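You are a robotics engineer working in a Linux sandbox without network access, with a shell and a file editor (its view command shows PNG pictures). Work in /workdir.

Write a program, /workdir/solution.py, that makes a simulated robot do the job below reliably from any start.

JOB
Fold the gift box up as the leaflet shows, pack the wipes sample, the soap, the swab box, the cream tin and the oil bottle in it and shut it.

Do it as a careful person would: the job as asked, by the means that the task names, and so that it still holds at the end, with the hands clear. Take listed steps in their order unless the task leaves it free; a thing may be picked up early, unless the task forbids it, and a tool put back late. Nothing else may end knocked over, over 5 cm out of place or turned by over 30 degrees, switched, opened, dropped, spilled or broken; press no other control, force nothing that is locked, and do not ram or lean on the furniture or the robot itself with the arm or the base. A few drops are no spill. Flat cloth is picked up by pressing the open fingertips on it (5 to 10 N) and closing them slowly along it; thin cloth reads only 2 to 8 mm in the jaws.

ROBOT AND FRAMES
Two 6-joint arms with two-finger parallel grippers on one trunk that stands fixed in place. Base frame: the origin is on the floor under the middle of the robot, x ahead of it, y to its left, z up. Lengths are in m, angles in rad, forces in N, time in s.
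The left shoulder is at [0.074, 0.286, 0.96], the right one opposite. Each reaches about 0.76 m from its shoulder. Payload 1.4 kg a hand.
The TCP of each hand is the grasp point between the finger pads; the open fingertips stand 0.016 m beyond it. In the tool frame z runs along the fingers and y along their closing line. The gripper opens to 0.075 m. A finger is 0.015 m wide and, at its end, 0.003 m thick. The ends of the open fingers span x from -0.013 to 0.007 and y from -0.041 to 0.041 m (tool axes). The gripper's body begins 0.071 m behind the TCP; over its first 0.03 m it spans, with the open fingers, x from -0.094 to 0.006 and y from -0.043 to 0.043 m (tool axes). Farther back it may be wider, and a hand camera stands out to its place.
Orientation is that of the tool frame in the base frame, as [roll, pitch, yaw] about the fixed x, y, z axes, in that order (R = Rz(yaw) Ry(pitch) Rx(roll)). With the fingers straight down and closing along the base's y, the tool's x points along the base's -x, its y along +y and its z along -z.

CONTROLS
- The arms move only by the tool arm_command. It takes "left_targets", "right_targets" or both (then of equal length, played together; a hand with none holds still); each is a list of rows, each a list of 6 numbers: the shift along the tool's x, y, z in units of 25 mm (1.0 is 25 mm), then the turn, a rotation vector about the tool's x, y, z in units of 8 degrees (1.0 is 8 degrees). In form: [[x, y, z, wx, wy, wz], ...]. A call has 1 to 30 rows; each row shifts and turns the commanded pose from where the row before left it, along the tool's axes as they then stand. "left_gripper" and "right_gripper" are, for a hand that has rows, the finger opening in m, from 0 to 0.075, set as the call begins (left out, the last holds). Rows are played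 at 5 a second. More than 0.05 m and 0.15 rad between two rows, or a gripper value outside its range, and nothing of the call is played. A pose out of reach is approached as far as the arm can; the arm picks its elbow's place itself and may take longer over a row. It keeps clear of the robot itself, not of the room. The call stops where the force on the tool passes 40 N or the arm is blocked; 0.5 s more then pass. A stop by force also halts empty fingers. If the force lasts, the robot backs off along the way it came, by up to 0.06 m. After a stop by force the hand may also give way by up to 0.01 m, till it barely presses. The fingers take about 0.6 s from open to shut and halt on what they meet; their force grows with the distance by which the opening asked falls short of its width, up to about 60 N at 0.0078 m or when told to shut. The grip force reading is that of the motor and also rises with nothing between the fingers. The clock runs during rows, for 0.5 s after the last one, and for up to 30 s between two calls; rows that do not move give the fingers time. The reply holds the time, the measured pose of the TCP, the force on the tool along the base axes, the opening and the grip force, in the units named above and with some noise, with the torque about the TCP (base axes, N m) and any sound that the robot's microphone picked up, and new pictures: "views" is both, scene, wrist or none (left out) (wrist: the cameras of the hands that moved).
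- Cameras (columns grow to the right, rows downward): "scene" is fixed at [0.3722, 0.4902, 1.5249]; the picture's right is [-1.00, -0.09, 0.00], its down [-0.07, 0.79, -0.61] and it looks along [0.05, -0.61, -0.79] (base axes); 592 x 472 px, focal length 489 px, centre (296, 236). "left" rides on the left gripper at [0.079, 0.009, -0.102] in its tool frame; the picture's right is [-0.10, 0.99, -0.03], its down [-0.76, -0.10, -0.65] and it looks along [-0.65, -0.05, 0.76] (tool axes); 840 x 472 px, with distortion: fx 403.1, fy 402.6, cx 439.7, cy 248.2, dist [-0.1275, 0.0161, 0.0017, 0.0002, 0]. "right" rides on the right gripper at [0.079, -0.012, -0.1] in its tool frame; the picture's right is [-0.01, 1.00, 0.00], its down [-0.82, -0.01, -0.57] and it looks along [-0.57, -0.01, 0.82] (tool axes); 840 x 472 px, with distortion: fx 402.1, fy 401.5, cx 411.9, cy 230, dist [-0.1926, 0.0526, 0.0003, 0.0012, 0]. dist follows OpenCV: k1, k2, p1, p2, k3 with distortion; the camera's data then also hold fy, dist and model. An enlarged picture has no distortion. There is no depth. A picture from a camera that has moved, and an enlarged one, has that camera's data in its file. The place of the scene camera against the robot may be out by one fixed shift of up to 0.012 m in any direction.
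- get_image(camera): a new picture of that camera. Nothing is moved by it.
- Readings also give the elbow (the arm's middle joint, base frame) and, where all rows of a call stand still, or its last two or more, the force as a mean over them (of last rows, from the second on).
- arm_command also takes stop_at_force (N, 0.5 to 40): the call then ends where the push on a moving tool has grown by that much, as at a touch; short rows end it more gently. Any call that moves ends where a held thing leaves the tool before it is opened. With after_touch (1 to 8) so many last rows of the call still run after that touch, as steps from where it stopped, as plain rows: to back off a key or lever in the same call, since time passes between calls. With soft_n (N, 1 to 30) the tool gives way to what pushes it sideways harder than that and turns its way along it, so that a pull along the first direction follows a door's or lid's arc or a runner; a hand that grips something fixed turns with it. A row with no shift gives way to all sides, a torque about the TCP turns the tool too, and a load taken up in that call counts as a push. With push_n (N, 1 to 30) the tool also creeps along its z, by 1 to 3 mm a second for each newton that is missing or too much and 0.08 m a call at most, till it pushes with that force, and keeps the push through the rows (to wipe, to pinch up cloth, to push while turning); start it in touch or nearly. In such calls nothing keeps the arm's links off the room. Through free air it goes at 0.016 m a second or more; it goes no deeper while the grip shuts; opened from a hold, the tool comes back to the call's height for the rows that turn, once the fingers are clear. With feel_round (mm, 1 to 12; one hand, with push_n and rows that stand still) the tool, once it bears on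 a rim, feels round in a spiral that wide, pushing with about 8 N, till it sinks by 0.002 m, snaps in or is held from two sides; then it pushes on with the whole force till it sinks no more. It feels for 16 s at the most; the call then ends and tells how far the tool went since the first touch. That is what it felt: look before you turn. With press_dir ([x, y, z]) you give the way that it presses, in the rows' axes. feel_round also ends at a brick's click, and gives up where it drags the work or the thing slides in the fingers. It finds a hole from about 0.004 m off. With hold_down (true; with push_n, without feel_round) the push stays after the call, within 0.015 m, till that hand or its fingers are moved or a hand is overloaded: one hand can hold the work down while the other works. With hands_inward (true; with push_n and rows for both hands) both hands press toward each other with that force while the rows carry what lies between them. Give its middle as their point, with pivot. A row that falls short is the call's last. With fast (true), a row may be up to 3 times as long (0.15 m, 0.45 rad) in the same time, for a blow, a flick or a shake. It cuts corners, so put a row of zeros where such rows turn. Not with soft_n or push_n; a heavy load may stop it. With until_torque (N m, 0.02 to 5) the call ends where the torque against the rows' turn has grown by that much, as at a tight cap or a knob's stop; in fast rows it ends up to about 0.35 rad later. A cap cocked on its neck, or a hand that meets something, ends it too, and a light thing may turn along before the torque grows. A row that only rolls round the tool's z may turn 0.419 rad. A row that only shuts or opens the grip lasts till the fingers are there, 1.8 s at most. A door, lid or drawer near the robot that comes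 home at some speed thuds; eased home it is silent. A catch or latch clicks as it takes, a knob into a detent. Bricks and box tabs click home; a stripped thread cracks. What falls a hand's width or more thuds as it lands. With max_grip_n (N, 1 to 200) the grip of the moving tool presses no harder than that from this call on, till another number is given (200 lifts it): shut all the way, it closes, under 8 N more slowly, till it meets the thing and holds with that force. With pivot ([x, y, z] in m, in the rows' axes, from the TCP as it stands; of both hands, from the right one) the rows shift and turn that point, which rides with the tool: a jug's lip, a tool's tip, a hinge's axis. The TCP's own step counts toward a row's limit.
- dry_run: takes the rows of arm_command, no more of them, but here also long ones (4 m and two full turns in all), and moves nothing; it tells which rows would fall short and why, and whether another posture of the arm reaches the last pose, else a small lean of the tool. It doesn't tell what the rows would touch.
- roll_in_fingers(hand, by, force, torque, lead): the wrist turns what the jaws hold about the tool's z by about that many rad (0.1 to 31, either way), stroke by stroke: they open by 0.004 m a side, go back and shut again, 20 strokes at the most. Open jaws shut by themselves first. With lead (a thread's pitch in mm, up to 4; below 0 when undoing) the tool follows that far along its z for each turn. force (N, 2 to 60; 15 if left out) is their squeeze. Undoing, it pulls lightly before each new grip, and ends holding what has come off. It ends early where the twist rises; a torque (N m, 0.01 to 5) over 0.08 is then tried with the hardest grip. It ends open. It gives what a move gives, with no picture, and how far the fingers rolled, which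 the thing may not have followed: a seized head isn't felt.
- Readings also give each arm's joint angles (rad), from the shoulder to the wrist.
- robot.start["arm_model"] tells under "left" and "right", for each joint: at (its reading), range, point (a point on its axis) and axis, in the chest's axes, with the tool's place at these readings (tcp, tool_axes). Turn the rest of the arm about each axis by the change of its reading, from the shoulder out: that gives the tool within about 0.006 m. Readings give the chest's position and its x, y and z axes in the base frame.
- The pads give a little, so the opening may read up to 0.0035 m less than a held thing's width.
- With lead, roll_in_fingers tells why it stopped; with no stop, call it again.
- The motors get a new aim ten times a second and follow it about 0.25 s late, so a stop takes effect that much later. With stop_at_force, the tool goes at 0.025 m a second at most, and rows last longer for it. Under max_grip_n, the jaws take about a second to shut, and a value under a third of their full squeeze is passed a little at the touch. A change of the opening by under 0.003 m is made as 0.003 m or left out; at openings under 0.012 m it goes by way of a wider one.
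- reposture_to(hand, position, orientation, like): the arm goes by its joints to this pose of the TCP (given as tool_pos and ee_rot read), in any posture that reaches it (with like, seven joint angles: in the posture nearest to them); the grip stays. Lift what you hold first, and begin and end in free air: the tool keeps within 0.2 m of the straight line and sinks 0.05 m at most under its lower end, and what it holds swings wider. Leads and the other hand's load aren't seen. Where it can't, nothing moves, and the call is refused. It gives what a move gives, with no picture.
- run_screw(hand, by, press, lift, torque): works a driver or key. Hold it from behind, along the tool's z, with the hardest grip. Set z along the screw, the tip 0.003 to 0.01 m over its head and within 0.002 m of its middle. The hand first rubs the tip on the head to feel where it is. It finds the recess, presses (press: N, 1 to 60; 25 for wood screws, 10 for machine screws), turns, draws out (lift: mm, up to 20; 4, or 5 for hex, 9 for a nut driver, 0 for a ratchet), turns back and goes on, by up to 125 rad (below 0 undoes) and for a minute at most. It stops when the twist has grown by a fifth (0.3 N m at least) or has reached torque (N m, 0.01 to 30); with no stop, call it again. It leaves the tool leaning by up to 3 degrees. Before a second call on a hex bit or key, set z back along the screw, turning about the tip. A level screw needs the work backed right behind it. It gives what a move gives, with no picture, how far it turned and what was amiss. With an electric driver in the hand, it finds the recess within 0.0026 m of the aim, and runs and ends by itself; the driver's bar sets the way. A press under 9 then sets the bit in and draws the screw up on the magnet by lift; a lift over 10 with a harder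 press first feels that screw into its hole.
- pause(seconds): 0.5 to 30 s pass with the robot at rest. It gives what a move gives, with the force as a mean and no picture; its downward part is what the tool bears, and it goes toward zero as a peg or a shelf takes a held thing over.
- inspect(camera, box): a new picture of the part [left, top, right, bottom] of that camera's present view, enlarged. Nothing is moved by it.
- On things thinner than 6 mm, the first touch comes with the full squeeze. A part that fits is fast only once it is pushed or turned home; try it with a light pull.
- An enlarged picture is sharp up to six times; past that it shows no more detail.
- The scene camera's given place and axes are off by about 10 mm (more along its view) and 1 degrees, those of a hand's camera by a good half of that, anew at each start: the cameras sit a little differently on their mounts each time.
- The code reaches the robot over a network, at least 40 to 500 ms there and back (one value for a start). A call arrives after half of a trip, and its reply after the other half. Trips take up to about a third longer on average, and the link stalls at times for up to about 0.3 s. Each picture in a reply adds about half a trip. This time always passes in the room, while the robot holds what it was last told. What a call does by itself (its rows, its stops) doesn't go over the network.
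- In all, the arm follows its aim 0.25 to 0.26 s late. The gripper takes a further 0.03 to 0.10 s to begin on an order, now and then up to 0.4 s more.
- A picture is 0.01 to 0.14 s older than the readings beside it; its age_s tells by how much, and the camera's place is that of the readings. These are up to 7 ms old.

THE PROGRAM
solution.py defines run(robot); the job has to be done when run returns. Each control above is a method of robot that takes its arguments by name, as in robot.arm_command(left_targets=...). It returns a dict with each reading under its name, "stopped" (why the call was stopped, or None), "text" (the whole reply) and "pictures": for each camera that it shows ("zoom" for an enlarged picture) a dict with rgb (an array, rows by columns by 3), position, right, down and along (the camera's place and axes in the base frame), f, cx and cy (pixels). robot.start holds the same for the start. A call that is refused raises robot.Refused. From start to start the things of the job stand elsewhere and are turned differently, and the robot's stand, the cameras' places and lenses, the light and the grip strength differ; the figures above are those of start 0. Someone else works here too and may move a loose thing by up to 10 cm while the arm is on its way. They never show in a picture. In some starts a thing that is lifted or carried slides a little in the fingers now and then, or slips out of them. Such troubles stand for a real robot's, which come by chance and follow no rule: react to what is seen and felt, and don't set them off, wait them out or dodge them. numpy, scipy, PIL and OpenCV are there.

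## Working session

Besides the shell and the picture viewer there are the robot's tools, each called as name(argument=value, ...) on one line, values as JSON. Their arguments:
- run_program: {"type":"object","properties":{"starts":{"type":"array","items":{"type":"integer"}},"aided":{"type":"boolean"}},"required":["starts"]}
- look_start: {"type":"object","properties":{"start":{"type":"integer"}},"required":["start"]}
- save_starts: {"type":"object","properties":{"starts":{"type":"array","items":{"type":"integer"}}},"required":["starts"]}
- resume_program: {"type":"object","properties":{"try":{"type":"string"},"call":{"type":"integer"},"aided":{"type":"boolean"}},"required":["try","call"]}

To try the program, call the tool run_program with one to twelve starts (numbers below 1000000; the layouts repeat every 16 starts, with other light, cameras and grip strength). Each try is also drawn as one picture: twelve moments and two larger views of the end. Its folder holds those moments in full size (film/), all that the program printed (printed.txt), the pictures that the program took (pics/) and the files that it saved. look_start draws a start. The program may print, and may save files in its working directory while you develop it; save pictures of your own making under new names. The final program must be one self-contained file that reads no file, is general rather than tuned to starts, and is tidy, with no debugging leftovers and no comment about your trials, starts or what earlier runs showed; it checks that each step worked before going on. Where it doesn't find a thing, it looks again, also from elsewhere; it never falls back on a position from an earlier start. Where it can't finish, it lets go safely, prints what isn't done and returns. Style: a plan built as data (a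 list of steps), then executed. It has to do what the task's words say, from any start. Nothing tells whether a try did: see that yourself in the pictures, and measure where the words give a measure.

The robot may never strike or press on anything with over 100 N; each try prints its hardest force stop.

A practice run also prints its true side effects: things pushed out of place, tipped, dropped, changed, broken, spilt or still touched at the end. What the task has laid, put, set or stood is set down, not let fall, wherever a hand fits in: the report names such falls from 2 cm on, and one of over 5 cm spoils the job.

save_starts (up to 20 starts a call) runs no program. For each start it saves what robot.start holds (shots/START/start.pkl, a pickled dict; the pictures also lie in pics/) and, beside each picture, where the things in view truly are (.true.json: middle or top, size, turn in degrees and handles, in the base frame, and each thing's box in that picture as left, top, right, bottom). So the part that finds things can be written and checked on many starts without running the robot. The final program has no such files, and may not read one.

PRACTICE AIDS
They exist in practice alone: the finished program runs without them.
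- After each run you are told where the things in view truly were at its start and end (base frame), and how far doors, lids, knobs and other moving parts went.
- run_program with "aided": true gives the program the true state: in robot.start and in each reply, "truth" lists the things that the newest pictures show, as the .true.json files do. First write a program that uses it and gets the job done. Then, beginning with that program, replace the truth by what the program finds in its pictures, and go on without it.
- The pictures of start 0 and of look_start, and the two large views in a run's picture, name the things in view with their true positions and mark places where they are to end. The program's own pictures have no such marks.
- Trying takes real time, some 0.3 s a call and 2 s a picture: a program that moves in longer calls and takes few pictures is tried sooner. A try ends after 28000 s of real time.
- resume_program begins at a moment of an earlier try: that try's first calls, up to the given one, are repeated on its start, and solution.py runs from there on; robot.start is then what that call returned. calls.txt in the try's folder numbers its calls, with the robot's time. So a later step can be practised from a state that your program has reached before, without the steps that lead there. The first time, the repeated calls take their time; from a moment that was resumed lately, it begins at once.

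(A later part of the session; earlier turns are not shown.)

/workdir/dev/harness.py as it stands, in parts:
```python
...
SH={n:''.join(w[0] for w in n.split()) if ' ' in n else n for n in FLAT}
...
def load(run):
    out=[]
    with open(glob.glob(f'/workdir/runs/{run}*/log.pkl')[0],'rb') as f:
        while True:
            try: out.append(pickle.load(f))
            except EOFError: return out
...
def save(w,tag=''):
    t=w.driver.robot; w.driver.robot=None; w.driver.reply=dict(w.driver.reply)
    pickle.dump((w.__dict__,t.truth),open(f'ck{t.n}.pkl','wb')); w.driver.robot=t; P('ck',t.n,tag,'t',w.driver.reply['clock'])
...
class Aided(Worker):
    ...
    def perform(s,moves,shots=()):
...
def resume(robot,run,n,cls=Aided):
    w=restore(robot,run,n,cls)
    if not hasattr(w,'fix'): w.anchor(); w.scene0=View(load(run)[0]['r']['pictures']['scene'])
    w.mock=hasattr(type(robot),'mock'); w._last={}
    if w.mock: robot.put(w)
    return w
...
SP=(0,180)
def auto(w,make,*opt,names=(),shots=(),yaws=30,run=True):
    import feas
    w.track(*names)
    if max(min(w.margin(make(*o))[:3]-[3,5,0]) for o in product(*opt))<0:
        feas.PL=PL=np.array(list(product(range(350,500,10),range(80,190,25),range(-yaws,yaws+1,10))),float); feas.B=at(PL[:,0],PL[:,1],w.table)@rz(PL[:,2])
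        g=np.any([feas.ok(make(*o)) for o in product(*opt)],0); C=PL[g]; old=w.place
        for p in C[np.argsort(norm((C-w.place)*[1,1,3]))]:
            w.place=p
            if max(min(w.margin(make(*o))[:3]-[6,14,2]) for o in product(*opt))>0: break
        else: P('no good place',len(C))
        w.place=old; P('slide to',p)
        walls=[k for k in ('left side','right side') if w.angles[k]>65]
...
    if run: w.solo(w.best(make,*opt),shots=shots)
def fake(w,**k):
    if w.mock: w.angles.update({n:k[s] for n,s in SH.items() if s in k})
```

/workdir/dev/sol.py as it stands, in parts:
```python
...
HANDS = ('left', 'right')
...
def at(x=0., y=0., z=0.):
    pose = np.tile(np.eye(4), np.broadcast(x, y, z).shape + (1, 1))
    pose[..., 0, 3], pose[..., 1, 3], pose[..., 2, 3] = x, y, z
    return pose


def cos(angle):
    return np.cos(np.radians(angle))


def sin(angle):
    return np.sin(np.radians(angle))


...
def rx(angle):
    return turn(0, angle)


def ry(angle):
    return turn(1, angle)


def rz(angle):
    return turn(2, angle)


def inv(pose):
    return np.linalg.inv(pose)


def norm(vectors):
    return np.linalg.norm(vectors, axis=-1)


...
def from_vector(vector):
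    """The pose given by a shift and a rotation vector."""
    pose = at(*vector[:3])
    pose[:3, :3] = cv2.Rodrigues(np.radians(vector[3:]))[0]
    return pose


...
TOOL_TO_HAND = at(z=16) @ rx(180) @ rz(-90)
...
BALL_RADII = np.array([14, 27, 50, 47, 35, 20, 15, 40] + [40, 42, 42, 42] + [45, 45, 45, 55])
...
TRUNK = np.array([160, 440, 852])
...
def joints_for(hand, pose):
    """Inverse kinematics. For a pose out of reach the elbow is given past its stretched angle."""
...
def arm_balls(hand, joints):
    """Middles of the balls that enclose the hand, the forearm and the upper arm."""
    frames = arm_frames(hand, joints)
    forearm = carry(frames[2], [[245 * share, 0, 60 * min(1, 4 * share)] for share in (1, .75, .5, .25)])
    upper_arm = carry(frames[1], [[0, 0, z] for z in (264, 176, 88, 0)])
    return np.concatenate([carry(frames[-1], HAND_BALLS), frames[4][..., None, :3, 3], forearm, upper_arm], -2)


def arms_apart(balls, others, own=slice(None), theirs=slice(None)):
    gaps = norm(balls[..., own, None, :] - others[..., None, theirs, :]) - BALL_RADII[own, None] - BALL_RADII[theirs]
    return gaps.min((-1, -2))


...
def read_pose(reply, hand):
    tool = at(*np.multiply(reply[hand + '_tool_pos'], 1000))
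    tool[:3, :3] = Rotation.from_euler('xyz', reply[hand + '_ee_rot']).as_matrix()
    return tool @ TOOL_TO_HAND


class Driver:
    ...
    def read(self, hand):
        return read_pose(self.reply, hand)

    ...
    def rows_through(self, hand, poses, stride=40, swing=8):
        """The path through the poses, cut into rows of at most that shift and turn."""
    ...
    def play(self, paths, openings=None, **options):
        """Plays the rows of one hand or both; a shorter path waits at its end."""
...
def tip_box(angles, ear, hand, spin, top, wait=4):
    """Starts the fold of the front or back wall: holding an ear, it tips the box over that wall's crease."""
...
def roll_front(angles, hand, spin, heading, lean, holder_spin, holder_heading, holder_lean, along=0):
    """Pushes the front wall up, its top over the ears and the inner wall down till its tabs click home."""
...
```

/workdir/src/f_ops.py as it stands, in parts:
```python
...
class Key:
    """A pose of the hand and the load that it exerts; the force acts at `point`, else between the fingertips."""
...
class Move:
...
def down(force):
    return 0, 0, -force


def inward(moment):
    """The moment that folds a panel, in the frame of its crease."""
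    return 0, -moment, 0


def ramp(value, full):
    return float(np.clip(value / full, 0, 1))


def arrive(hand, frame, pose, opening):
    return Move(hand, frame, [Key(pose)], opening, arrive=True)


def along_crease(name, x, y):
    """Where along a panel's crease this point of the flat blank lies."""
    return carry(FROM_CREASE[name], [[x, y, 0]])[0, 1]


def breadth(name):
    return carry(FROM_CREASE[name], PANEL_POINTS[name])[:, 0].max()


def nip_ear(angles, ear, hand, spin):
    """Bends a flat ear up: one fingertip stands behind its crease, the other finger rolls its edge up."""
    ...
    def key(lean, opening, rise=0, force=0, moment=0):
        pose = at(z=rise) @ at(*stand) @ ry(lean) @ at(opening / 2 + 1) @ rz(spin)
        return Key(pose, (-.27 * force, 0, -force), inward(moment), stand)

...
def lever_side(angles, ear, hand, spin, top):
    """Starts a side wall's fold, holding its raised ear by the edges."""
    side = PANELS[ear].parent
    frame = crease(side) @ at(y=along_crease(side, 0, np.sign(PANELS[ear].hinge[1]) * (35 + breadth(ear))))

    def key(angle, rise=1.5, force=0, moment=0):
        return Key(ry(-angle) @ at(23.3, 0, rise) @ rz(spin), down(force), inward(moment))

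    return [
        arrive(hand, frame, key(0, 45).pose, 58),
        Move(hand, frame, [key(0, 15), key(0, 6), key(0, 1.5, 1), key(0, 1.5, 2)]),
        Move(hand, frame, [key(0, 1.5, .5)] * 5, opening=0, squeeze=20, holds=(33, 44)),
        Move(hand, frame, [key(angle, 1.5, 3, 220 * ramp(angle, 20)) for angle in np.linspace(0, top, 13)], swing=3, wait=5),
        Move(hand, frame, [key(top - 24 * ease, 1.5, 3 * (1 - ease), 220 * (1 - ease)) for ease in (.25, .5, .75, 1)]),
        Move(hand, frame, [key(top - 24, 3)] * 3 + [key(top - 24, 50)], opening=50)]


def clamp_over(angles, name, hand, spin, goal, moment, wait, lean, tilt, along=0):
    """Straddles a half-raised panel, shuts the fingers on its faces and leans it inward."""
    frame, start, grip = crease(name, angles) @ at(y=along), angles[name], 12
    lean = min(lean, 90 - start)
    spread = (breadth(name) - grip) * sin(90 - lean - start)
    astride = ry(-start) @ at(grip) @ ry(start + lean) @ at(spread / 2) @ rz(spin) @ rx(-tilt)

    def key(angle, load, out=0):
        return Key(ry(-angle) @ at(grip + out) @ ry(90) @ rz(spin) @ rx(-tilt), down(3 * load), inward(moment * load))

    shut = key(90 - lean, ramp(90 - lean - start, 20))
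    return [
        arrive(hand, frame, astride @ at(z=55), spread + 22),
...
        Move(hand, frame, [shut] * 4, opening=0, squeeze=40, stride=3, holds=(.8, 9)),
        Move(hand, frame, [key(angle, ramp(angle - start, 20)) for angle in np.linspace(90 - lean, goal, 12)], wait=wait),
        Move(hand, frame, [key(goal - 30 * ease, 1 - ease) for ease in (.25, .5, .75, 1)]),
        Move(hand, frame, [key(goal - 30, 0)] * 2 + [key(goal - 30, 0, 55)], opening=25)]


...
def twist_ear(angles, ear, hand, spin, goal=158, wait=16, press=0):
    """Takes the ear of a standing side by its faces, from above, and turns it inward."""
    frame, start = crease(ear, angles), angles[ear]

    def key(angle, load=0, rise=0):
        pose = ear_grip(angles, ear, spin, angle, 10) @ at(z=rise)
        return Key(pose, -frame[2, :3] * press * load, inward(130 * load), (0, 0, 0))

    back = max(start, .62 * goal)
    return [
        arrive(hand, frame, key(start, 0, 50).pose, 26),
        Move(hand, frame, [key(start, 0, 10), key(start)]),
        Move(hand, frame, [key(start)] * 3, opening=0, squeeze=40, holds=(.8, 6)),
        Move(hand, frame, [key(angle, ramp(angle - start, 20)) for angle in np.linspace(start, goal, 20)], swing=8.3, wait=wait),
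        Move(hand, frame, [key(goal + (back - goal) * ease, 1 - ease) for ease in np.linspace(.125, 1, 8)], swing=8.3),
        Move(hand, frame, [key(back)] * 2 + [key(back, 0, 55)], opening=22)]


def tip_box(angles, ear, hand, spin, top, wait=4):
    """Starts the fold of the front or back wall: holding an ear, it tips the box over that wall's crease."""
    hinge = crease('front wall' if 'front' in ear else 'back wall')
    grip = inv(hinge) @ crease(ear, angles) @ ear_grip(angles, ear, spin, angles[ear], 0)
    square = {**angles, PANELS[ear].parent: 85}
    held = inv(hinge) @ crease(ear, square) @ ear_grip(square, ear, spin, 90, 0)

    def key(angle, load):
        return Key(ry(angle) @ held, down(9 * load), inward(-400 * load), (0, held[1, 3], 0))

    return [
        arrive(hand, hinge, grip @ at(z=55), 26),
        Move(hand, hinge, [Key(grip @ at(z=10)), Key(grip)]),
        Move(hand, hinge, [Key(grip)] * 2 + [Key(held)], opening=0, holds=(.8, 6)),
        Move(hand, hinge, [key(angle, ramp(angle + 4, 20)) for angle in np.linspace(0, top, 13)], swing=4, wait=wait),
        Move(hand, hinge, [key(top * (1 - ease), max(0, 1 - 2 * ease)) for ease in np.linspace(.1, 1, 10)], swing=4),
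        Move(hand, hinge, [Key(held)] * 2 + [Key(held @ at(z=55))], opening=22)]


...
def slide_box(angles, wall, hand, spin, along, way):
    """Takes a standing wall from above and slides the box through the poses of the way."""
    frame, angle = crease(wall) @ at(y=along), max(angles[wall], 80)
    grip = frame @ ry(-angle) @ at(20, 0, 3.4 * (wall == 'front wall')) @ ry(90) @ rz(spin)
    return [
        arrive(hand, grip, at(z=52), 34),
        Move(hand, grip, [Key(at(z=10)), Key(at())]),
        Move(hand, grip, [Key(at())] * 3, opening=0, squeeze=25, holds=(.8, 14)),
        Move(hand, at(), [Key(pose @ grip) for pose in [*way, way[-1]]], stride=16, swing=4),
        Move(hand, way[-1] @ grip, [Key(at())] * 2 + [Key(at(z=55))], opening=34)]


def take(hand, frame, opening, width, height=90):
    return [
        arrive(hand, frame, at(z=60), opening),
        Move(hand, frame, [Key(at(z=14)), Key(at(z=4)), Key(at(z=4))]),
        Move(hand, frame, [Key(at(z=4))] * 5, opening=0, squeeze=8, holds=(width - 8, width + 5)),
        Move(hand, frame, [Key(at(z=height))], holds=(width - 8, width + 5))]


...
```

```bash
cd /workdir && dev/o | tail -n +9
```

```text
variant ('left', 0) [22. 47. 382. 99.]
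69 1 l d[0 1 -1] 1deg F [-1 -1 -21] o67.8 g0
70 2 l d[0 4 -1] 1deg F [0 -4 -21] o61.9 g13
71 3 l d[0 4 -4] 1deg F [0 -5 -16] o48.8 g11 lbe=38
72 4 l d[1 4 -2] 1deg F [1 0 0] o74.8 g0 lbe=14 (465, 114, 733, 5, 0)
variant ('left', 0) [7. 101. 417. 99.]
75 1 l d[-3 3 -1] 1deg F [2 0 -1] o57.8 g0
76 2 l d[-1 2 0] 1deg F [0 0 0] o38.9 g16
78 3 l d[-2 2 1] 1deg F [1 0 -2] o38.8 g16 ls=44 lbe=11
79 4 l d[-2 0 0] 1deg F [-1 0 1] o38.9 g16 ls=21
80 5 l d[-3 -2 -3] 1deg F [0 0 0] o50.0 g0 (468, 112, 733, 5, 0)
ck 80 lever t 191.0
variant ('left', 180, 28) [12. 37. 380. 99.]
84 1 l d[-9 10 14] 1deg F [1 0 0] o42.8 g0 stops so far: 1, the hardest at 52 N stopped in row 5 (left hand): the force on the tool passed its limit at 52 N (the readings are from after the stop); the commanded pose is now the measured one
```

```bash
cd /workdir && python - <<'P'
s=open('/workdir/src/f_ops.py').read()
a=s.index("    spread = (breadth(name) - grip)"); b=s.index("    def key(angle, load, out=0)")
s=s[:a]+'''    outer = breadth(name) * cos(lean + start) + 9
    depth = max(grip, (outer + 3) * sin(lean) / cos(lean) + abs(tilt) / 9)
    inner = depth * cos(lean + start) / sin(lean + start) - 11
    astride = ry(lean) @ at((outer + inner) / 2, 0, depth) @ rz(spin) @ rx(-tilt)

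'''+s[b:]
s=s.replace('''def arrive(hand, frame, pose, opening):
    return Move(hand, frame, [Key(pose)], opening, arrive=True)
''','''def arrive(hand, frame, pose, opening):
    return Move(hand, frame, [Key(pose)], opening, arrive=True)


def reach_in(hand, pose, opening):
    """Moves that bring the hand to a pose along its fingers, slowly at the end."""
    return [arrive(hand, pose, at(z=52), opening), Move(hand, pose, [Key(at(z=z)) for z in (38, 28, 20, 13, 7, 3, 0)])]
''')
s=s.replace('''        arrive(hand, frame, astride @ at(z=55), spread + 22),
        Move(hand, frame, [Key(astride @ at(z=z)) for z in (16, 8, 4, 0)]),
''','''        *reach_in(hand, frame @ astride, outer - inner),
''').replace('''        arrive(hand, frame, key(0, 45).pose, 58),
        Move(hand, frame, [key(0, 15), key(0, 6), key(0, 1.5, 1), key(0, 1.5, 2)]),
''','''        *reach_in(hand, frame @ key(0, 0).pose, 56),
''').replace('''        arrive(hand, frame, key(start, 0, 50).pose, 26),
        Move(hand, frame, [key(start, 0, 10), key(start)]),
''','''        *reach_in(hand, frame @ key(start).pose, 26),
''').replace('''        arrive(hand, hinge, grip @ at(z=55), 26),
        Move(hand, hinge, [Key(grip @ at(z=10)), Key(grip)]),
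''','''        *reach_in(hand, hinge @ grip, 26),
''').replace('''        arrive(hand, grip, at(z=52), 34),
        Move(hand, grip, [Key(at(z=10)), Key(at())]),
''','''        *reach_in(hand, grip, 34),
''').replace('''        arrive(hand, frame, at(z=60), opening),
        Move(hand, frame, [Key(at(z=14)), Key(at(z=4)), Key(at(z=4))]),
''','''        *reach_in(hand, frame @ at(z=4), opening),
''')
open('/workdir/src/f_ops.py','w').write(s)
P
cat > solution.py <<'E'
import sys; sys.path.insert(0,'/workdir/dev')
from harness import *
def run(robot):
    w=resume(robot,'038_start11',80); TI=(0,28,-14)
    for side in ('left','right'):
        ear=side+' back ear'; S=side+' side'; far=side=='right'; k=dict(names=(ear,S))
        if far:
          for i in range(3):
            try: auto(w,lambda h,s:nip_ear(w.angles,ear,h,s),['left'],SP,**k); break
            except Mishap: h='left'; w.driver.play({h:w.driver.rows_through(h,[at(z=70)@w.driver.commanded[h]],15)},{h:75})
          auto(w,lambda h,s:lever_side(w.angles,ear,h,s,70 if far else 45),HANDS,SP,**k); fake(w,**{SH[S]:35}); save(w,'lever')
        auto(w,lambda h,s,t:clamp_over(w.angles,S,h,s,133,220,22,15 if far else 30,t),HANDS,SP,TI,**k); fake(w,**{SH[S]:80})
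        save(w,side)
    for e,press in (('right back ear',0),('right front ear',7)):
        auto(w,lambda h,s:twist_ear(w.angles,e,h,s,press=press),HANDS,SP,names=(e,'right side'),shots=(3,)); save(w,e)
E
dev/build; python dev/mock.py 11 2>&1 | grep -E "ok|TIGHT|Error|slide"; head -3 runs/038_start11/calls.txt | cut -c1-150; tail -5 runs/038_start11/calls.txt | cut -c1-100
```

```text
ok 61 calls 273 s
slide to [350. 180.   0.]
slide to [400. 155.  10.]
TIGHT 1 right [10. -0. 82.] [ 75.   63.2 -42.6  68.2  -8.4 -15.4]
slide to [380. 155.  10.]
slide to [350. 180.   0.]
1 5.1 s arm_command
2 5.2 s get_image
3 9.0 s arm_command
80 191.0 s arm_command
81 191.1 s inspect
82 198.2 s arm_command
83 199.6 s arm_command
84 201.2 s arm_command
```

resume_program(try="038_start11", call=80, aided=true)

```text
start 11: the program crashed; ended at 290 s after 27 calls; force stops 0; side effects: none; picture: runs/039_start11/film.png
truly, at the start (base frame, m): gift box middle [0.465, 0.118, 0.733], turned 4.0 degrees; wipes sample middle [0.37, -0.156, 0.742], turned -147.0 degrees; gift box inside top [0.465, 0.12, 0.734], turned 4.0 degrees; soap middle [0.539, -0.197, 0.741], turned 61.0 degrees; swab box middle [0.269, -0.135, 0.74], turned -178.0 degrees; cream tin middle [0.5, -0.087, 0.74], turned 157.0 degrees; oil bottle middle [0.271, 0.061, 0.74], turned -46.0 degrees; gift box left side middle [0.322, 0.107, 0.733], turned to -0.0 degrees (shut 90.0, open 0.0); gift box left front ear middle [0.329, 0.018, 0.733], turned to -0.0 degrees (shut 90.0, open 0.0); gift box left back ear middle [0.315, 0.193, 0.733], turned to 0.0 degrees (shut 90.0, open 0.0); gift box front wall middle [0.472, 0.031, 0.733], turned to -0.1 degrees (shut 90.0, open 0.0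); gift box back wall middle [0.459, 0.204, 0.733], turned to -0.0 degrees (shut 90.0, open 0.0); gift box wall top middle [0.474, 0.006, 0.733], turned to 0.0 degrees (shut 90.0, open 0.0); gift box left lid wing middle [0.319, 0.278, 0.733], turned to 0.0 degrees (shut 90.0, open 0.0); gift box inner wall middle [0.476, -0.02, 0.733], turned to 0.0 degrees (shut 90.0, open 0.0); gift box lid middle [0.452, 0.286, 0.733], turned to 0.1 degrees (shut 90.0, open 0.0)
truly, at the end (base frame, m): gift box middle [0.347, 0.172, 0.733], turned -2.0 degrees; wipes sample middle [0.37, -0.156, 0.742], turned -147.0 degrees; gift box inside top [0.348, 0.174, 0.734], turned -2.0 degrees; soap middle [0.539, -0.197, 0.741], turned 61.0 degrees; oil bottle middle [0.444, -0.236, 0.74], turned 0.0 degrees; gift box left side middle [0.222, 0.178, 0.755], turned to 79.5 degrees (shut 90.0, open 0.0); gift box left front ear middle [0.218, 0.089, 0.755], turned to -0.9 degrees (shut 90.0, open 0.0); gift box left back ear middle [0.229, 0.263, 0.755], turned to 6.8 degrees (shut 90.0, open 0.0); gift box front wall middle [0.344, 0.086, 0.733], turned to 0.2 degrees (shut 90.0, open 0.0); gift box wall top middle [0.343, 0.06, 0.733], turned to -0.0 degrees (shut 90.0, open 0.0); gift box inner wall middle [0.342, 0.034, 0.733], turned to 0.0 degrees (shut 90.0, open 0.0); gift box back wall middle [0.351, 0.259, 0.733], turned to -0.0 degrees (shut 90.0, open 0.0); gift box left lid wing middle [0.221, 0.349, 0.733], turned to 0.1 degrees (shut 90.0, open 0.0); gift box lid middle [0.355, 0.34, 0.733], turned to 0.0 degrees (shut 90.0, open 0.0); gift box right side middle [0.491, 0.166, 0.733], turned to -0.0 degrees (shut 90.0, open 0.0); gift box right front ear middle [0.488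, 0.077, 0.733], turned to 0.8 degrees (shut 90.0, open 0.0)
truly, parts that move: gift box left side turns from 90 (shut) to 0 (open) degrees: -0 at the start, -0.1 to 134.3 on the way, 79.5 at the end; gift box left front ear turns from 90 (shut) to 0 (open) degrees: -0 at the start, -0.9 to -0 on the way, -0.9 at the end; gift box left back ear turns from 90 (shut) to 0 (open) degrees: 0 at the start, 0 to 37.9 on the way, 6.8 at the end; gift box front wall turns from 90 (shut) to 0 (open) degrees: -0.1 at the start, -0.1 to 0.6 on the way, 0.2 at the end; gift box back wall turns from 90 (shut) to 0 (open) degrees: -0 at the start, -0.3 to 0.1 on the way, -0 at the end; gift box wall top turns from 90 (shut) to 0 (open) degrees: 0 at the start, 0 to 0 on the way, -0 at the end; gift box left lid wing turns from 90 (shut) to 0 (open) degrees: 0 at the start, 0 to 0.1 on the way, 0.1 at the end; gift box inner wall turns from 90 (shut) to 0 (open) degrees: 0 at the start, 0 to 0 on the way, 0 at the end
Traceback (most recent call last):
  File "solution.py", line 11, in run
    auto(w,lambda h,s:lever_side(w.angles,ear,h,s,70 if far else 45),HANDS,SP,**k); fake(w,**{SH[S]:35}); save(w,'lever')
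    ~~~~^^^^^^^^^^^^^^^^^^^^^^^^^^^^^^^^^^^^^^^^^^^^^^^^^^^^^^^^^^^^^^^^^^^^^^^^^^
  File "/workdir/dev/harness.py", line 118, in auto
    w.solo(w.best(lambda k,h,s,a:slide_box(w.angles,k,h,s,a,way_to(w,*p)),walls,HANDS,SP,(-30,0,30))); w.place=p; w.track(*names)
    ~~~~~~^^^^^^^^^^^^^^^^^^^^^^^^^^^^^^^^^^^^^^^^^^^^^^^^^^^^^^^^^^^^^^^^^^^^^^^^^^^^^^^^^^^^^^^^^^^
  File "/workdir/dev/harness.py", line 94, in solo
    s.perform(moves,**k)
    ~~~~~~~~~^^^^^^^^^^^
  File "/workdir/dev/harness.py", line 75, in perform
    try: s.do(m)
         ~~~~^^^
  File "/workdir/dev/sol.py", line 1082, in do
    return self.travel(move.hand, arm.joints(keys[0].pose), move.opening)
           ~~~~~~~~~~~^^^^^^^^^^^^^^^^^^^^^^^^^^^^^^^^^^^^^^^^^^^^^^^^^^^
  File "/workdir/dev/sol.py", line 994, in travel
    self.driver.play({hand: rows + rows[-1:] * settle}, {hand: opening}, max_grip_n=200)
    ~~~~~~~~~~~~~~~~^^^^^^^^^^^^^^^^^^^^^^^^^^^^^^^^^^^^^^^^^^^^^^^^^^^^^^^^^^^^^^^^^^^^
  File "/workdir/dev/sol.py", line 251, in play
    raise Mishap(f"a move ended early ({self.reply['stopped'] or short[0]})")
sol.Mishap: a move ended early (right hand out of reach, approached as far as the arm can: row 26 (row 26: the arm would meet the robot's body; short by 0.012 m and 0.035 rad))
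```

```bash
cd /workdir && dev/o
```

```text
== 039_start11
variant ('left', 180, 28) [11. 30. 370. 99.]
83 1 l d[-3 1 0] 0deg F [0 0 -1] o26.9 g0 ls=21 lbe=11 (468, 112, 733, 5, 0)
84 2 l d[13 -12 17] 5deg F [3 -1 -9] o2.4 g34 ls=54 (499, 105, 733, 6, 0)
86 3 l d[0 -11 18] 4deg F [0 1 -5] o2.0 g33 ls=134 lbe=0 (455, 98, 733, 4, 0)
87 4 l d[-8 -11 22] 6deg F [-1 1 -10] o2.0 g33 ls=108 lbe=5 (453, 99, 733, 4, 0)
88 5 l d[-4 -3 -1] 1deg F [1 0 -1] o25.2 g0 ls=80 lbe=7 (467, 103, 733, 5, 0)
ck 88 left t 234.7
slide to [350. 180. 0.]
variant ('left side', 'right', 0, 30) [9. 3. 82. 99.]
93 1 r d[-1 2 4] 0deg F [0 0 0] o34.7 g0
94 2 r d[0 1 2] 0deg F [0 -1 0] o2.4 g24
95 3 r d[2 0 2] 1deg F [-1 0 0] o2.4 g25 (350, 175, 733, -1, 0)
96 4 r d[2 -1 -5] 0deg F [1 1 0] o34.3 g0
variant ('left', 0) [5. 112. 486. 99.]
101 1 l d[-1 -1 -1] 1deg F [-2 -5 -23] o68.0 g0
102 2 l d[-1 1 -1] 1deg F [-1 -4 -23] o62.7 g15
103 3 l d[-1 2 -4] 1deg F [0 -5 -20] o48.8 g14 rbe=38
104 4 l d[0 4 -4] 1deg F [-3 2 0] o74.8 g0 rbe=14 (347, 172, 733, -2, 0)
slide to [410. 155. 0.]
variant ('left side', 'right', 0, 30) [10. 2. 85. 99.]
```

```bash
cd /workdir && cat > /tmp/m.py <<'E'
import sys; sys.path.insert(0,'/workdir/dev')
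from harness import *
L=load('039_start11'); e=L[-1]; rows=np.array(e['kw']['right_targets'])*[25,25,25,8,8,8]
prev=[x for x in L[:-1] if 'right_tool_pos' in x['r']][-1]['r']
T=read_pose(prev,'right')@inv(TOOL_TO_HAND); ql=joints_for('left',read_pose(prev,'left'))
for i,r in enumerate(rows):
    T=T@from_vector(r); H=T@TOOL_TO_HAND; q=joints_for('right',H); b=arm_balls('right',q)
    beyond=np.stack([b[:,0],np.abs(b[:,1]),b[:,2]],-1)-TRUNK; d=norm(np.maximum(beyond,0))+np.minimum(beyond.max(-1),0)-BALL_RADII
    if i>20: print(i+1,H[:3,3],q.round(),d[:12].round(),arms_apart(b,arm_balls('left',ql)).round())
print(read_pose(e['r'],'right')[:3,3],joints_for('right',read_pose(e['r'],'right')))
E
python /tmp/m.py
```

```text
22 [323.2  59.2 833.4] [ 58.  54. -35.  70.  -8. -12.] [148. 140. 129. 143. 174. 140. 156. 185. 242. 243. 251. 262.] 228.0
23 [297.3  82.6 824.9] [ 63.  56. -36.  70.  -8. -12.] [123. 111.  98. 113. 146. 120. 132. 158. 219. 225. 236. 251.] 190.0
24 [272.9 101.5 817.3] [ 67.  58. -38.  69.  -8. -13.] [ 98.  84.  69.  85. 120. 101. 111. 134. 199. 209. 224. 242.] 156.0
25 [243.1 120.8 808.6] [ 71.  60. -39.  69.  -8. -13.] [ 68.  52.  34.  53.  93.  80.  86. 109. 179. 193. 212. 233.] 117.0
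26 [215.6 135.8 800.9] [ 75.  62. -41.  69.  -9. -14.] [ 41.  23.   3.  27.  72.  62.  66.  91. 164. 182. 204. 226.] 84.0
[226.7 135.2 814.1] [ 73.5  61.1 -42.8  70.6  -8.2 -13.3]
```

```bash
cd /workdir
python - <<'P'
s=open('/workdir/src/f_ops.py').read()
s=s.replace("max(angles[wall], 80)","max(angles[wall], 88)")
open('/workdir/src/f_ops.py','w').write(s)
s=open('/workdir/dev/harness.py').read()
s=s.replace("        s.perform(moves,**k)\n","        s.perform(moves,**k); s.views=s.sightings=[]; save(s)\n").replace("-[3,5,0])","-[3,10,0])")
open('/workdir/dev/harness.py','w').write(s)
P
cat > solution.py <<'E'
import sys; sys.path.insert(0,'/workdir/dev')
from harness import *
def run(robot):
    w=resume(robot,'039_start11',88); TI=(0,28,-14)
    ear='right back ear'; S='right side'; k=dict(names=(ear,S))
    auto(w,lambda h,s:lever_side(w.angles,ear,h,s,70),HANDS,SP,run=False,**k)
    auto(w,lambda h,s:nip_ear(w.angles,ear,h,s),HANDS,SP,**k)
    auto(w,lambda h,s:lever_side(w.angles,ear,h,s,70),HANDS,SP,**k); fake(w,rs=35)
    auto(w,lambda h,s,t:clamp_over(w.angles,S,h,s,133,220,22,15,t),HANDS,SP,TI,**k); fake(w,rs=80)
    for e,press in (('right back ear',0),('right front ear',7)):
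        auto(w,lambda h,s:twist_ear(w.angles,e,h,s,press=press),HANDS,SP,names=(e,'right side'),shots=(3,))
E
dev/build; python dev/mock.py 11 2>&1 | grep -E "ok|TIGHT|Error|slide|left side"
```

```text
    m=Mock(int(sys.argv[1]) if len(sys.argv)>1 else 0); runpy.run_path('/workdir/solution.py')['run'](m); print('ok',m.n,'calls',round(m.t),'s')
    w.solo(w.best(lambda k,h,s,a:slide_box(w.angles,k,h,s,a,way_to(w,*p)),walls,HANDS,SP,(-30,0,30))); w.place=p; w.track(*names)
ValueError: max() iterable argument is empty
slide to [450. 105.  10.]
```

```bash
cd /workdir && sed -i "s/    if w.mock: robot.put(w)/    if w.mock: robot.put(w); w.sync()/" dev/harness.py && sed -i 's/auto(w,lambda h,s:lever_side(w.angles,ear,h,s,70),HANDS,SP,run=False,\*\*k)/auto(w,lambda h,s,t:nip_ear(w.angles,ear,h,t)+lever_side(w.angles,ear,h,s,64),HANDS,SP,SP,run=False,**k)/; s/ear,h,s,70/ear,h,s,64/' solution.py; python dev/mock.py 11 2>&1 | grep -E "ok|TIGHT|Error|slide|left side"
```

```text
ok 41 calls 174 s
slide to [350. 180. -10.]
variant ('left side', 'left', 180, -30) [ 22.  11. 379.  99.]
slide to [350. 180.   0.]
variant ('left side', 'left', 0, -30) [ 13.  12. 391.  99.]
```

resume_program(try="039_start11", call=88, aided=true)

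```text
start 11: the program crashed; ended at 289 s after 26 calls; force stops 0; side effects: gift right back ear is still touched; picture: runs/040_start11/film.png
truly, at the start (base frame, m): gift box middle [0.465, 0.118, 0.733], turned 4.0 degrees; wipes sample middle [0.37, -0.156, 0.742], turned -147.0 degrees; gift box inside top [0.465, 0.12, 0.734], turned 4.0 degrees; soap middle [0.539, -0.197, 0.741], turned 61.0 degrees; swab box middle [0.269, -0.135, 0.74], turned -178.0 degrees; cream tin middle [0.5, -0.087, 0.74], turned 157.0 degrees; oil bottle middle [0.271, 0.061, 0.74], turned -46.0 degrees; gift box left side middle [0.322, 0.107, 0.733], turned to -0.0 degrees (shut 90.0, open 0.0); gift box left front ear middle [0.329, 0.018, 0.733], turned to -0.0 degrees (shut 90.0, open 0.0); gift box left back ear middle [0.315, 0.193, 0.733], turned to 0.0 degrees (shut 90.0, open 0.0); gift box front wall middle [0.472, 0.031, 0.733], turned to -0.1 degrees (shut 90.0, open 0.0); gift box back wall middle [0.459, 0.204, 0.733], turned to -0.0 degrees (shut 90.0, open 0.0); gift box wall top middle [0.474, 0.006, 0.733], turned to 0.0 degrees (shut 90.0, open 0.0); gift box left lid wing middle [0.319, 0.278, 0.733], turned to 0.0 degrees (shut 90.0, open 0.0); gift box inner wall middle [0.476, -0.02, 0.733], turned to 0.0 degrees (shut 90.0, open 0.0); gift box lid middle [0.452, 0.286, 0.733], turned to 0.1 degrees (shut 90.0, open 0.0)
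truly, at the end (base frame, m): gift box middle [0.444, 0.174, 0.804], turned -12.0 degrees; wipes sample middle [0.37, -0.156, 0.742], turned -147.0 degrees; gift box inside top [0.444, 0.176, 0.805], turned -12.0 degrees; soap middle [0.539, -0.197, 0.741], turned 61.0 degrees; swab box middle [0.269, -0.135, 0.74], turned -178.0 degrees; cream tin middle [0.5, -0.087, 0.74], turned 157.0 degrees; oil bottle middle [0.444, -0.236, 0.74], turned 0.0 degrees; gift box right lid wing middle [0.595, 0.316, 0.867], turned to 0.1 degrees (shut 90.0, open 0.0); gift box right side middle [0.568, 0.147, 0.871], turned to 13.9 degrees (shut 90.0, open 0.0); gift box back wall middle [0.461, 0.259, 0.807], turned to -1.5 degrees (shut 90.0, open 0.0); gift box lid middle [0.477, 0.339, 0.809], turned to 0.5 degrees (shut 90.0, open 0.0); gift box right front ear middle [0.551, 0.059, 0.868], turned to 0.7 degrees (shut 90.0, open 0.0); gift box lid flap middle [0.493, 0.414, 0.81], turned to 0.0 degrees (shut 90.0, open 0.0); gift box front wall middle [0.427, 0.089, 0.8], turned to 0.5 degrees (shut 90.0, open 0.0); gift box wall top middle [0.422, 0.063, 0.799], turned to -0.0 degrees (shut 90.0, open 0.0); gift box left back ear middle [0.343, 0.282, 0.774], turned to 6.8 degrees (shut 90.0, open 0.0)
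truly, parts that move: gift box left side turns from 90 (shut) to 0 (open) degrees: -0 at the start, -0 to 134.3 on the way, 80 at the end; gift box left front ear turns from 90 (shut) to 0 (open) degrees: -0 at the start, -0.9 to -0 on the way, -0.9 at the end; gift box left back ear turns from 90 (shut) to 0 (open) degrees: 0 at the start, 0 to 11.3 on the way, 6.8 at the end; gift box front wall turns from 90 (shut) to 0 (open) degrees: -0.1 at the start, -0.1 to 0.6 on the way, 0.5 at the end; gift box back wall turns from 90 (shut) to 0 (open) degrees: -0 at the start, -2.4 to -0 on the way, -1.5 at the end; gift box wall top turns from 90 (shut) to 0 (open) degrees: 0 at the start, 0 to 0 on the way, -0 at the end; gift box left lid wing turns from 90 (shut) to 0 (open) degrees: 0 at the start, 0 to 0.1 on the way, 0.1 at the end; gift box inner wall turns from 90 (shut) to 0 (open) degrees: 0 at the start, 0 to 0 on the way, 0 at the end
Traceback (most recent call last):
  File "solution.py", line 9, in run
    auto(w,lambda h,s,t:clamp_over(w.angles,S,h,s,133,220,22,15,t),HANDS,SP,TI,**k); fake(w,rs=80)
    ~~~~^^^^^^^^^^^^^^^^^^^^^^^^^^^^^^^^^^^^^^^^^^^^^^^^^^^^^^^^^^^^^^^^^^^^^^^^^^^
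  File "/workdir/dev/harness.py", line 119, in auto
    if run: w.solo(w.best(make,*opt),shots=shots)
            ~~~~~~^^^^^^^^^^^^^^^^^^^^^^^^^^^^^^^
  File "/workdir/dev/harness.py", line 94, in solo
    s.perform(moves,**k); s.views=s.sightings=[]; save(s)
    ~~~~~~~~~^^^^^^^^^^^
  File "/workdir/dev/harness.py", line 75, in perform
    try: s.do(m)
         ~~~~^^^
  File "/workdir/dev/sol.py", line 1082, in do
    return self.travel(move.hand, arm.joints(keys[0].pose), move.opening)
           ~~~~~~~~~~~^^^^^^^^^^^^^^^^^^^^^^^^^^^^^^^^^^^^^^^^^^^^^^^^^^^
  File "/workdir/dev/sol.py", line 994, in travel
    self.driver.play({hand: rows + rows[-1:] * settle}, {hand: opening}, max_grip_n=200)
    ~~~~~~~~~~~~~~~~^^^^^^^^^^^^^^^^^^^^^^^^^^^^^^^^^^^^^^^^^^^^^^^^^^^^^^^^^^^^^^^^^^^^
  File "/workdir/dev/sol.py", line 251, in play
    raise Mishap(f"a move ended early ({self.reply['stopped'] or short[0]})")
sol.Mishap: a move ended early (stopped in row 5 (left hand): the held thing left the tool; the commanded pose is now the measured one)
```

```bash
cd /workdir && dev/o
```

```text
== 040_start11
slide to [350. 180. -10.]
variant ('left side', 'left', 180, -30) [22. 11. 379. 99.]
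92 1 l d[0 -1 2] 0deg F [0 0 -1] o34.2 g0 ls=80 lbe=7 (467, 103, 733, 5, 0)
93 2 l d[0 -1 1] 0deg F [0 0 0] o2.4 g24 ls=88 (469, 103, 733, 5, 0)
94 3 l d[-1 0 1] 0deg F [0 1 0] o2.4 g24 (347, 179, 733, -10, 0)
95 4 l d[-2 1 -1] 1deg F [0 0 0] o34.3 g0 ls=80
ck 95 t 248.4
variant ('left', 0) [7. 123. 477. 99.]
101 1 l d[-2 -3 -1] 1deg F [0 -3 -23] o67.3 g0
102 2 l d[-2 -1 -1] 1deg F [-1 -4 -23] o63.6 g15
103 3 l d[-2 1 -5] 1deg F [-1 -5 -20] o48.8 g16 rbe=39
104 4 l d[-1 4 -3] 1deg F [-3 0 1] o74.8 g0 rbe=14 (345, 175, 733, -11, 0)
ck 104 t 265.4
variant ('left', 180) [7. 138. 504. 99.]
107 1 l d[0 1 2] 0deg F [1 -1 0] o55.8 g0
108 2 l d[-1 0 1] 1deg F [0 0 -1] o38.9 g16
110 3 l d[1 0 1] 1deg F [0 0 -4] o38.8 g16 bw=-2 lid=2 rs=63 rbe=7 (343, 173, 734, -11, 1)
111 4 l d[1 0 0] 1deg F [1 1 1] o38.8 g18 rs=40
112 5 l d[0 0 -2] 0deg F [-1 -1 0] o49.8 g0 rs=30 rbe=8 (311, 179, 747, -11, 8)
ck 112 t 287.2
variant ('left', 180, -14) [11. 128. 443. 99.]
```

```bash
cd /workdir && ls runs/040_start11/film runs/040_start11/pics | head -40; python -c "
import cv2,glob
f=sorted(glob.glob('/workdir/runs/040_start11/pics/*.png')); print(f[-1],cv2.imread(f[-1]).shape, cv2.imread('/workdir/runs/040_start11/film.png').shape)"
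```

```text
runs/040_start11/film:
00_189s.png
01_200s.png
02_200s.png
03_231s.png
04_231s.png
05_247s.png
06_247s.png
07_262s.png
08_262s.png
09_278s.png
10_278s.png
11_289s.png

runs/040_start11/pics:
118_zoom.json
118_zoom.png
119_zoom.json
119_zoom.png
126_zoom.json
126_zoom.png
127_zoom.json
127_zoom.png
128_zoom.json
128_zoom.png
129_zoom.json
129_zoom.png
136_zoom.json
136_zoom.png
145_zoom.json
145_zoom.png
/workdir/runs/040_start11/pics/145_zoom.png (472, 592, 3) (1000, 1280, 3)
```

View /workdir/runs/040_start11/film.png

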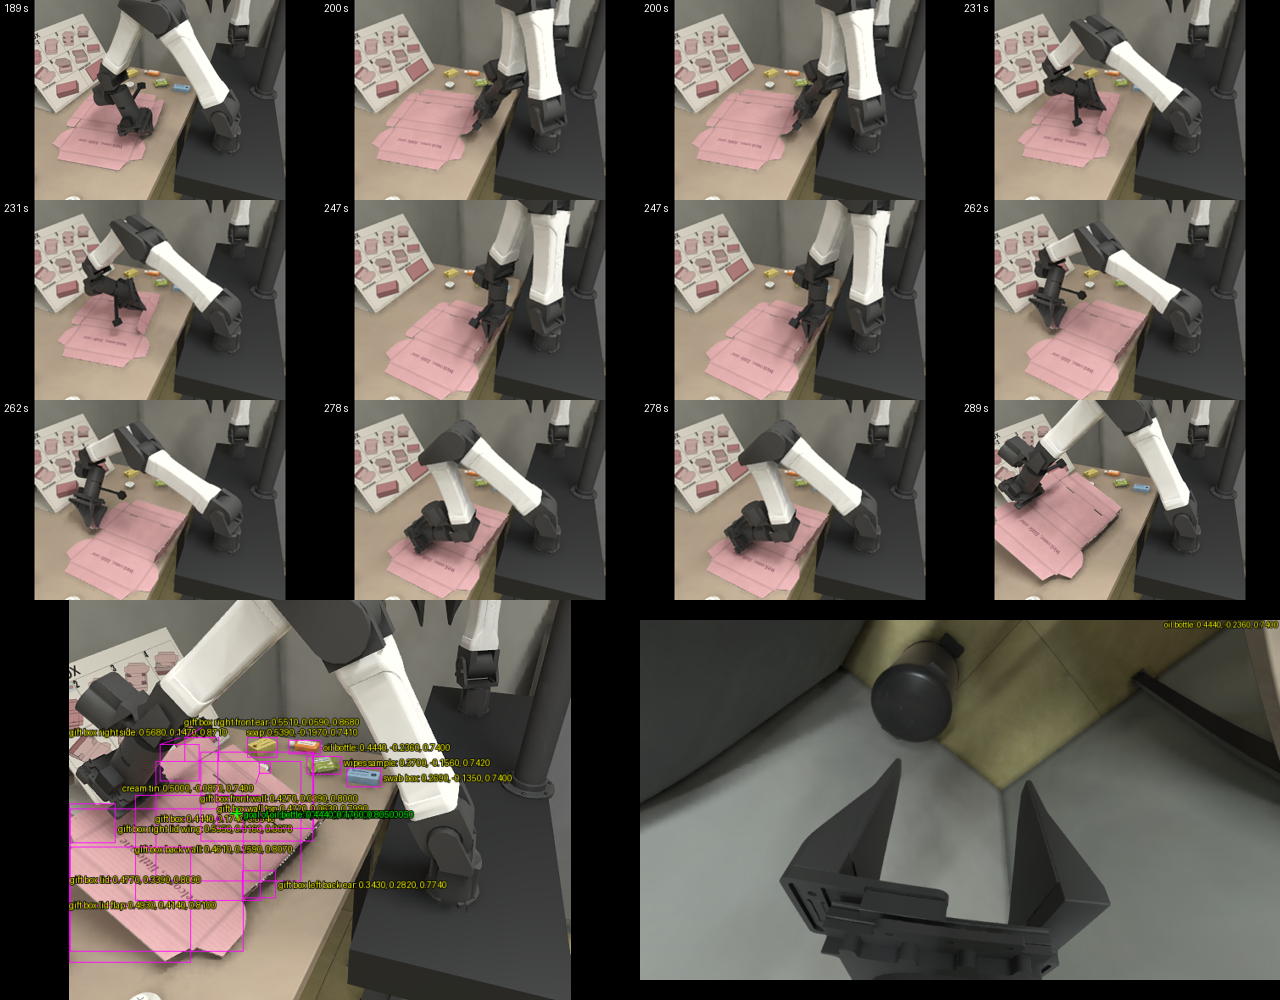

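```bash
cd /workdir
python - <<'P'
s=open('/workdir/src/f_ops.py').read()
a=s.index("    def key(angle, rise=1.5, force=0, moment=0):"); b=s.index("def clamp_over")
s=s[:a]+'''    def key(angle, load=0, out=0):
        return Key(at(z=5 * load) @ ry(-angle) @ at(23.3, 0, 2.5 + out) @ rz(spin), down(.5 * load), inward(220 * load))

    rest = .4 * top
    return [
        *reach_in(hand, frame @ key(0, 0, -1.5).pose, 56),
        Move(hand, frame, [key(0)] * 5, opening=0, squeeze=22, holds=(33, 44)),
        Move(hand, frame, [key(angle, ramp(angle + 4, 20)) for angle in np.linspace(0, top, 13)], swing=3, wait=4),
        Move(hand, frame, [key(top + (rest - top) * ease, 1 - ease) for ease in np.linspace(.2, 1, 5)]),
        Move(hand, frame, [key(rest)] * 3 + [key(rest, 0, 50)], opening=54)]


'''+s[b:]
open('/workdir/src/f_ops.py','w').write(s)
P
cat > solution.py <<'E'
import sys; sys.path.insert(0,'/workdir/dev')
from harness import *
def run(robot):
    w=resume(robot,'040_start11',104); TI=(0,28,-14)
    ear='right back ear'; S='right side'; k=dict(names=(ear,S))
    auto(w,lambda h,s:lever_side(w.angles,ear,h,s,64),HANDS,SP,**k); fake(w,rs=35)
    auto(w,lambda h,s,t:clamp_over(w.angles,S,h,s,133,220,22,15,t),HANDS,SP,TI,**k); fake(w,rs=80)
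    for e,press in (('right back ear',3),('right front ear',8)):
        auto(w,lambda h,s:twist_ear(w.angles,e,h,s,press=press),HANDS,SP,names=(e,'right side'),shots=(3,))
E
dev/build; python dev/mock.py 11 2>&1 | grep -E "ok|TIGHT|Error|slide|left side"
```

```text
ok 29 calls 136 s
slide to [350. 180.   0.]
variant ('left side', 'left', 0, -30) [ 13.  12. 391.  99.]
```

resume_program(try="040_start11", call=104, aided=true)

```text
start 11: the program ran to its end; ended at 411 s after 42 calls; force stops 0; side effects: none; picture: runs/041_start11/film.png
truly, at the start (base frame, m): gift box middle [0.465, 0.118, 0.733], turned 4.0 degrees; wipes sample middle [0.37, -0.156, 0.742], turned -147.0 degrees; gift box inside top [0.465, 0.12, 0.734], turned 4.0 degrees; soap middle [0.539, -0.197, 0.741], turned 61.0 degrees; swab box middle [0.269, -0.135, 0.74], turned -178.0 degrees; cream tin middle [0.5, -0.087, 0.74], turned 157.0 degrees; oil bottle middle [0.271, 0.061, 0.74], turned -46.0 degrees; gift box left side middle [0.322, 0.107, 0.733], turned to -0.0 degrees (shut 90.0, open 0.0); gift box left front ear middle [0.329, 0.018, 0.733], turned to -0.0 degrees (shut 90.0, open 0.0); gift box left back ear middle [0.315, 0.193, 0.733], turned to 0.0 degrees (shut 90.0, open 0.0); gift box front wall middle [0.472, 0.031, 0.733], turned to -0.1 degrees (shut 90.0, open 0.0); gift box back wall middle [0.459, 0.204, 0.733], turned to -0.0 degrees (shut 90.0, open 0.0); gift box wall top middle [0.474, 0.006, 0.733], turned to 0.0 degrees (shut 90.0, open 0.0); gift box left lid wing middle [0.319, 0.278, 0.733], turned to 0.0 degrees (shut 90.0, open 0.0); gift box inner wall middle [0.476, -0.02, 0.733], turned to 0.0 degrees (shut 90.0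, open 0.0); gift box lid middle [0.452, 0.286, 0.733], turned to 0.1 degrees (shut 90.0, open 0.0)
truly, at the end (base frame, m): gift box middle [0.354, 0.173, 0.733], turned -3.0 degrees; wipes sample middle [0.37, -0.156, 0.742], turned -147.0 degrees; gift box inside top [0.354, 0.174, 0.734], turned -3.0 degrees; soap middle [0.539, -0.197, 0.741], turned 61.0 degrees; swab box middle [0.269, -0.135, 0.74], turned -178.0 degrees; cream tin middle [0.5, -0.087, 0.74], turned 157.0 degrees; oil bottle middle [0.444, -0.236, 0.74], turned 0.0 degrees; gift box right front ear middle [0.448, 0.108, 0.76], turned to 92.4 degrees (shut 90.0, open 0.0); gift box right side middle [0.479, 0.166, 0.755], turned to 80.7 degrees (shut 90.0, open 0.0); gift box right back ear middle [0.457, 0.227, 0.759], turned to 93.5 degrees (shut 90.0, open 0.0); gift box front wall middle [0.35, 0.086, 0.733], turned to 0.3 degrees (shut 90.0, open 0.0); gift box wall top middle [0.348, 0.06, 0.733], turned to 0.1 degrees (shut 90.0, open 0.0); gift box inner wall middle [0.347, 0.035, 0.734], turned to 0.5 degrees (shut 90.0, open 0.0); gift box back wall middle [0.359, 0.259, 0.733], turned to -0.0 degrees (shut 90.0, open 0.0); gift box left front ear middle [0.224, 0.09, 0.755], turned to -0.8 degrees (shut 90.0, open 0.0); gift box left side middle [0.229, 0.179, 0.755], turned to 79.6 degrees (shut 90.0, open 0.0)
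truly, parts that move: gift box left side turns from 90 (shut) to 0 (open) degrees: -0 at the start, -0 to 88.2 on the way, 79.6 at the end; gift box left front ear turns from 90 (shut) to 0 (open) degrees: -0 at the start, -0.9 to -0 on the way, -0.8 at the end; gift box left back ear turns from 90 (shut) to 0 (open) degrees: 0 at the start, 0 to 6.8 on the way, 6.8 at the end; gift box front wall turns from 90 (shut) to 0 (open) degrees: -0.1 at the start, -0.1 to 0.8 on the way, 0.3 at the end; gift box back wall turns from 90 (shut) to 0 (open) degrees: -0 at the start, -0.3 to 0.1 on the way, -0 at the end; gift box wall top turns from 90 (shut) to 0 (open) degrees: 0 at the start, 0 to 0.1 on the way, 0.1 at the end; gift box left lid wing turns from 90 (shut) to 0 (open) degrees: 0 at the start, 0 to 0.5 on the way, 0.5 at the end; gift box inner wall turns from 90 (shut) to 0 (open) degrees: 0 at the start, 0 to 0.5 on the way, 0.5 at the end
```

```bash
cd /workdir && dev/o
```

```text
== 041_start11
variant ('left', 180) [8. 137. 506. 99.]
107 1 l d[1 0 3] 0deg F [0 0 -1] o55.8 g0 ls=80 lbe=7 rbe=14 (345, 175, 733, -11, 0)
108 2 l d[0 0 1] 0deg F [0 0 0] o38.8 g22
110 3 l d[1 0 1] 1deg F [0 0 0] o38.8 g22 rs=63 (346, 176, 735, -12, 1)
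111 4 l d[-1 2 1] 1deg F [0 1 1] o38.8 g21 rs=26 (346, 177, 733, -11, 0)
112 5 l d[1 0 -1] 0deg F [-2 1 1] o53.7 g0
ck 112 t 287.7
slide to [350. 180. 0.]
variant ('left side', 'left', 0, -30) [13. 12. 391. 99.]
115 1 l d[0 2 1] 0deg F [-1 -1 -1] o33.8 g0
116 2 l d[1 1 1] 0deg F [0 0 0] o2.4 g25 ls=88 (349, 176, 733, -11, 0)
117 3 l d[2 1 1] 0deg F [0 1 -3] o2.4 g24 (350, 177, 733, -1, 0)
118 4 l d[-2 1 -1] 0deg F [-1 0 2] o34.3 g0 ls=80
ck 118 t 299.7
variant ('left', 180, -14) [4. 153. 468. 99.]
122 1 l d[0 3 1] 1deg F [-1 -1 0] o38.4 g0
123 2 l d[5 2 17] 1deg F [-1 -1 -10] o2.4 g35 rs=75 (352, 176, 733, -1, 0)
125 3 l d[7 -4 12] 3deg F [0 0 -4] o2.4 g35 rs=135 rfe=-1 rbe=-0 (372, 168, 733, -1, 0)
126 4 l d[19 -6 17] 5deg F [1 0 -3] o2.4 g35 rs=107 rbe=6 (376, 165, 733, 0, 0)
127 5 l d[1 -1 -1] 1deg F [-1 -1 0] o25.3 g0 rs=80 (348, 169, 733, -1, 0)
ck 127 t 336.8
variant ('left', 180) [15. 133. 490. 99.]
130 1 l d[1 -1 3] 0deg F [3 0 1] o25.3 g0
131 2 l d[0 0 2] 0deg F [0 0 -1] o2.4 g35
133 3 l d[-1 2 1] 0deg F [0 0 -5] o2.4 g34 rbe=156 (350, 166, 733, 0, 0)
135 4 l d[1 3 1] 1deg F [2 0 -1] o2.4 g35 rbe=97
136 5 l d[-3 0 -4] 1deg F [1 1 2] o22.3 g0 rbe=94
ck 136 t 373.0
variant ('left', 180) [4. 102. 402. 99.]
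139 1 l d[1 3 2] 0deg F [0 0 0] o26.4 g0
140 2 l d[0 2 1] 0deg F [0 0 0] o2.4 g35 (353, 166, 734, 0, 0)
143 3 l d[-1 1 -1] 1deg F [-1 1 -9] o2.4 g35 rfe=154 (354, 173, 733, -3, 0)
145 4 l d[1 1 0] 1deg F [-3 2 -1] o2.4 g36 rfe=95
146 5 l d[0 0 -1] 0deg F [1 0 0] o22.3 g0 rfe=92
ck 146 t 410.6
```

```bash
cd /workdir
cat > solution.py <<'E'
import sys; sys.path.insert(0,'/workdir/dev')
from harness import *
def run(robot):
    w=resume(robot,'041_start11',146)
    for e in ('left back ear','left front ear'):
        auto(w,lambda h,s:twist_ear(w.angles,e,h,s,press=3),HANDS,SP,names=(e,'left side')); fake(w,**{SH[e]:93})
    F=('front wall','wall top','inner wall')
    auto(w,lambda e,h,s:tip_box(w.angles,e+' front ear',h,s,48),HANDS,HANDS,SP,names=F,shots=(3,)); fake(w,fw=23)
    auto(w,lambda *o:roll_front(w.angles,*o),['right'],SP,(-90,),(35,),(0,90,180,270),(50,90,130),(38,),names=F,shots=(4,6,8))
E
dev/build; python dev/mock.py 11 2>&1 | grep -vE "^ck"
```

```text
ok 49 calls 179 s
slide to [380. 180. -10.]
variant ('right side', 'left', 180, 30) [ 20. 193. 504.  99.]
variant ('left', 0) [ 21.  16. 443.  99.]
slide to [400. 180. -10.]
variant ('left side', 'left', 0, -30) [ 24.  56. 420.  99.]
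variant ('left', 0) [ 27.  14. 314.  99.]
variant ('left', 'right', 180) [ 14.  23. 134.  99.]
no good place 17
slide to [350.  80.  20.]
variant ('left side', 'left', 180, 30) [ 36.  36. 235.  99.]
variant ('right', 180, -90, 35, 0, 90, 38) [ 1. 49.  9. 43.]
```

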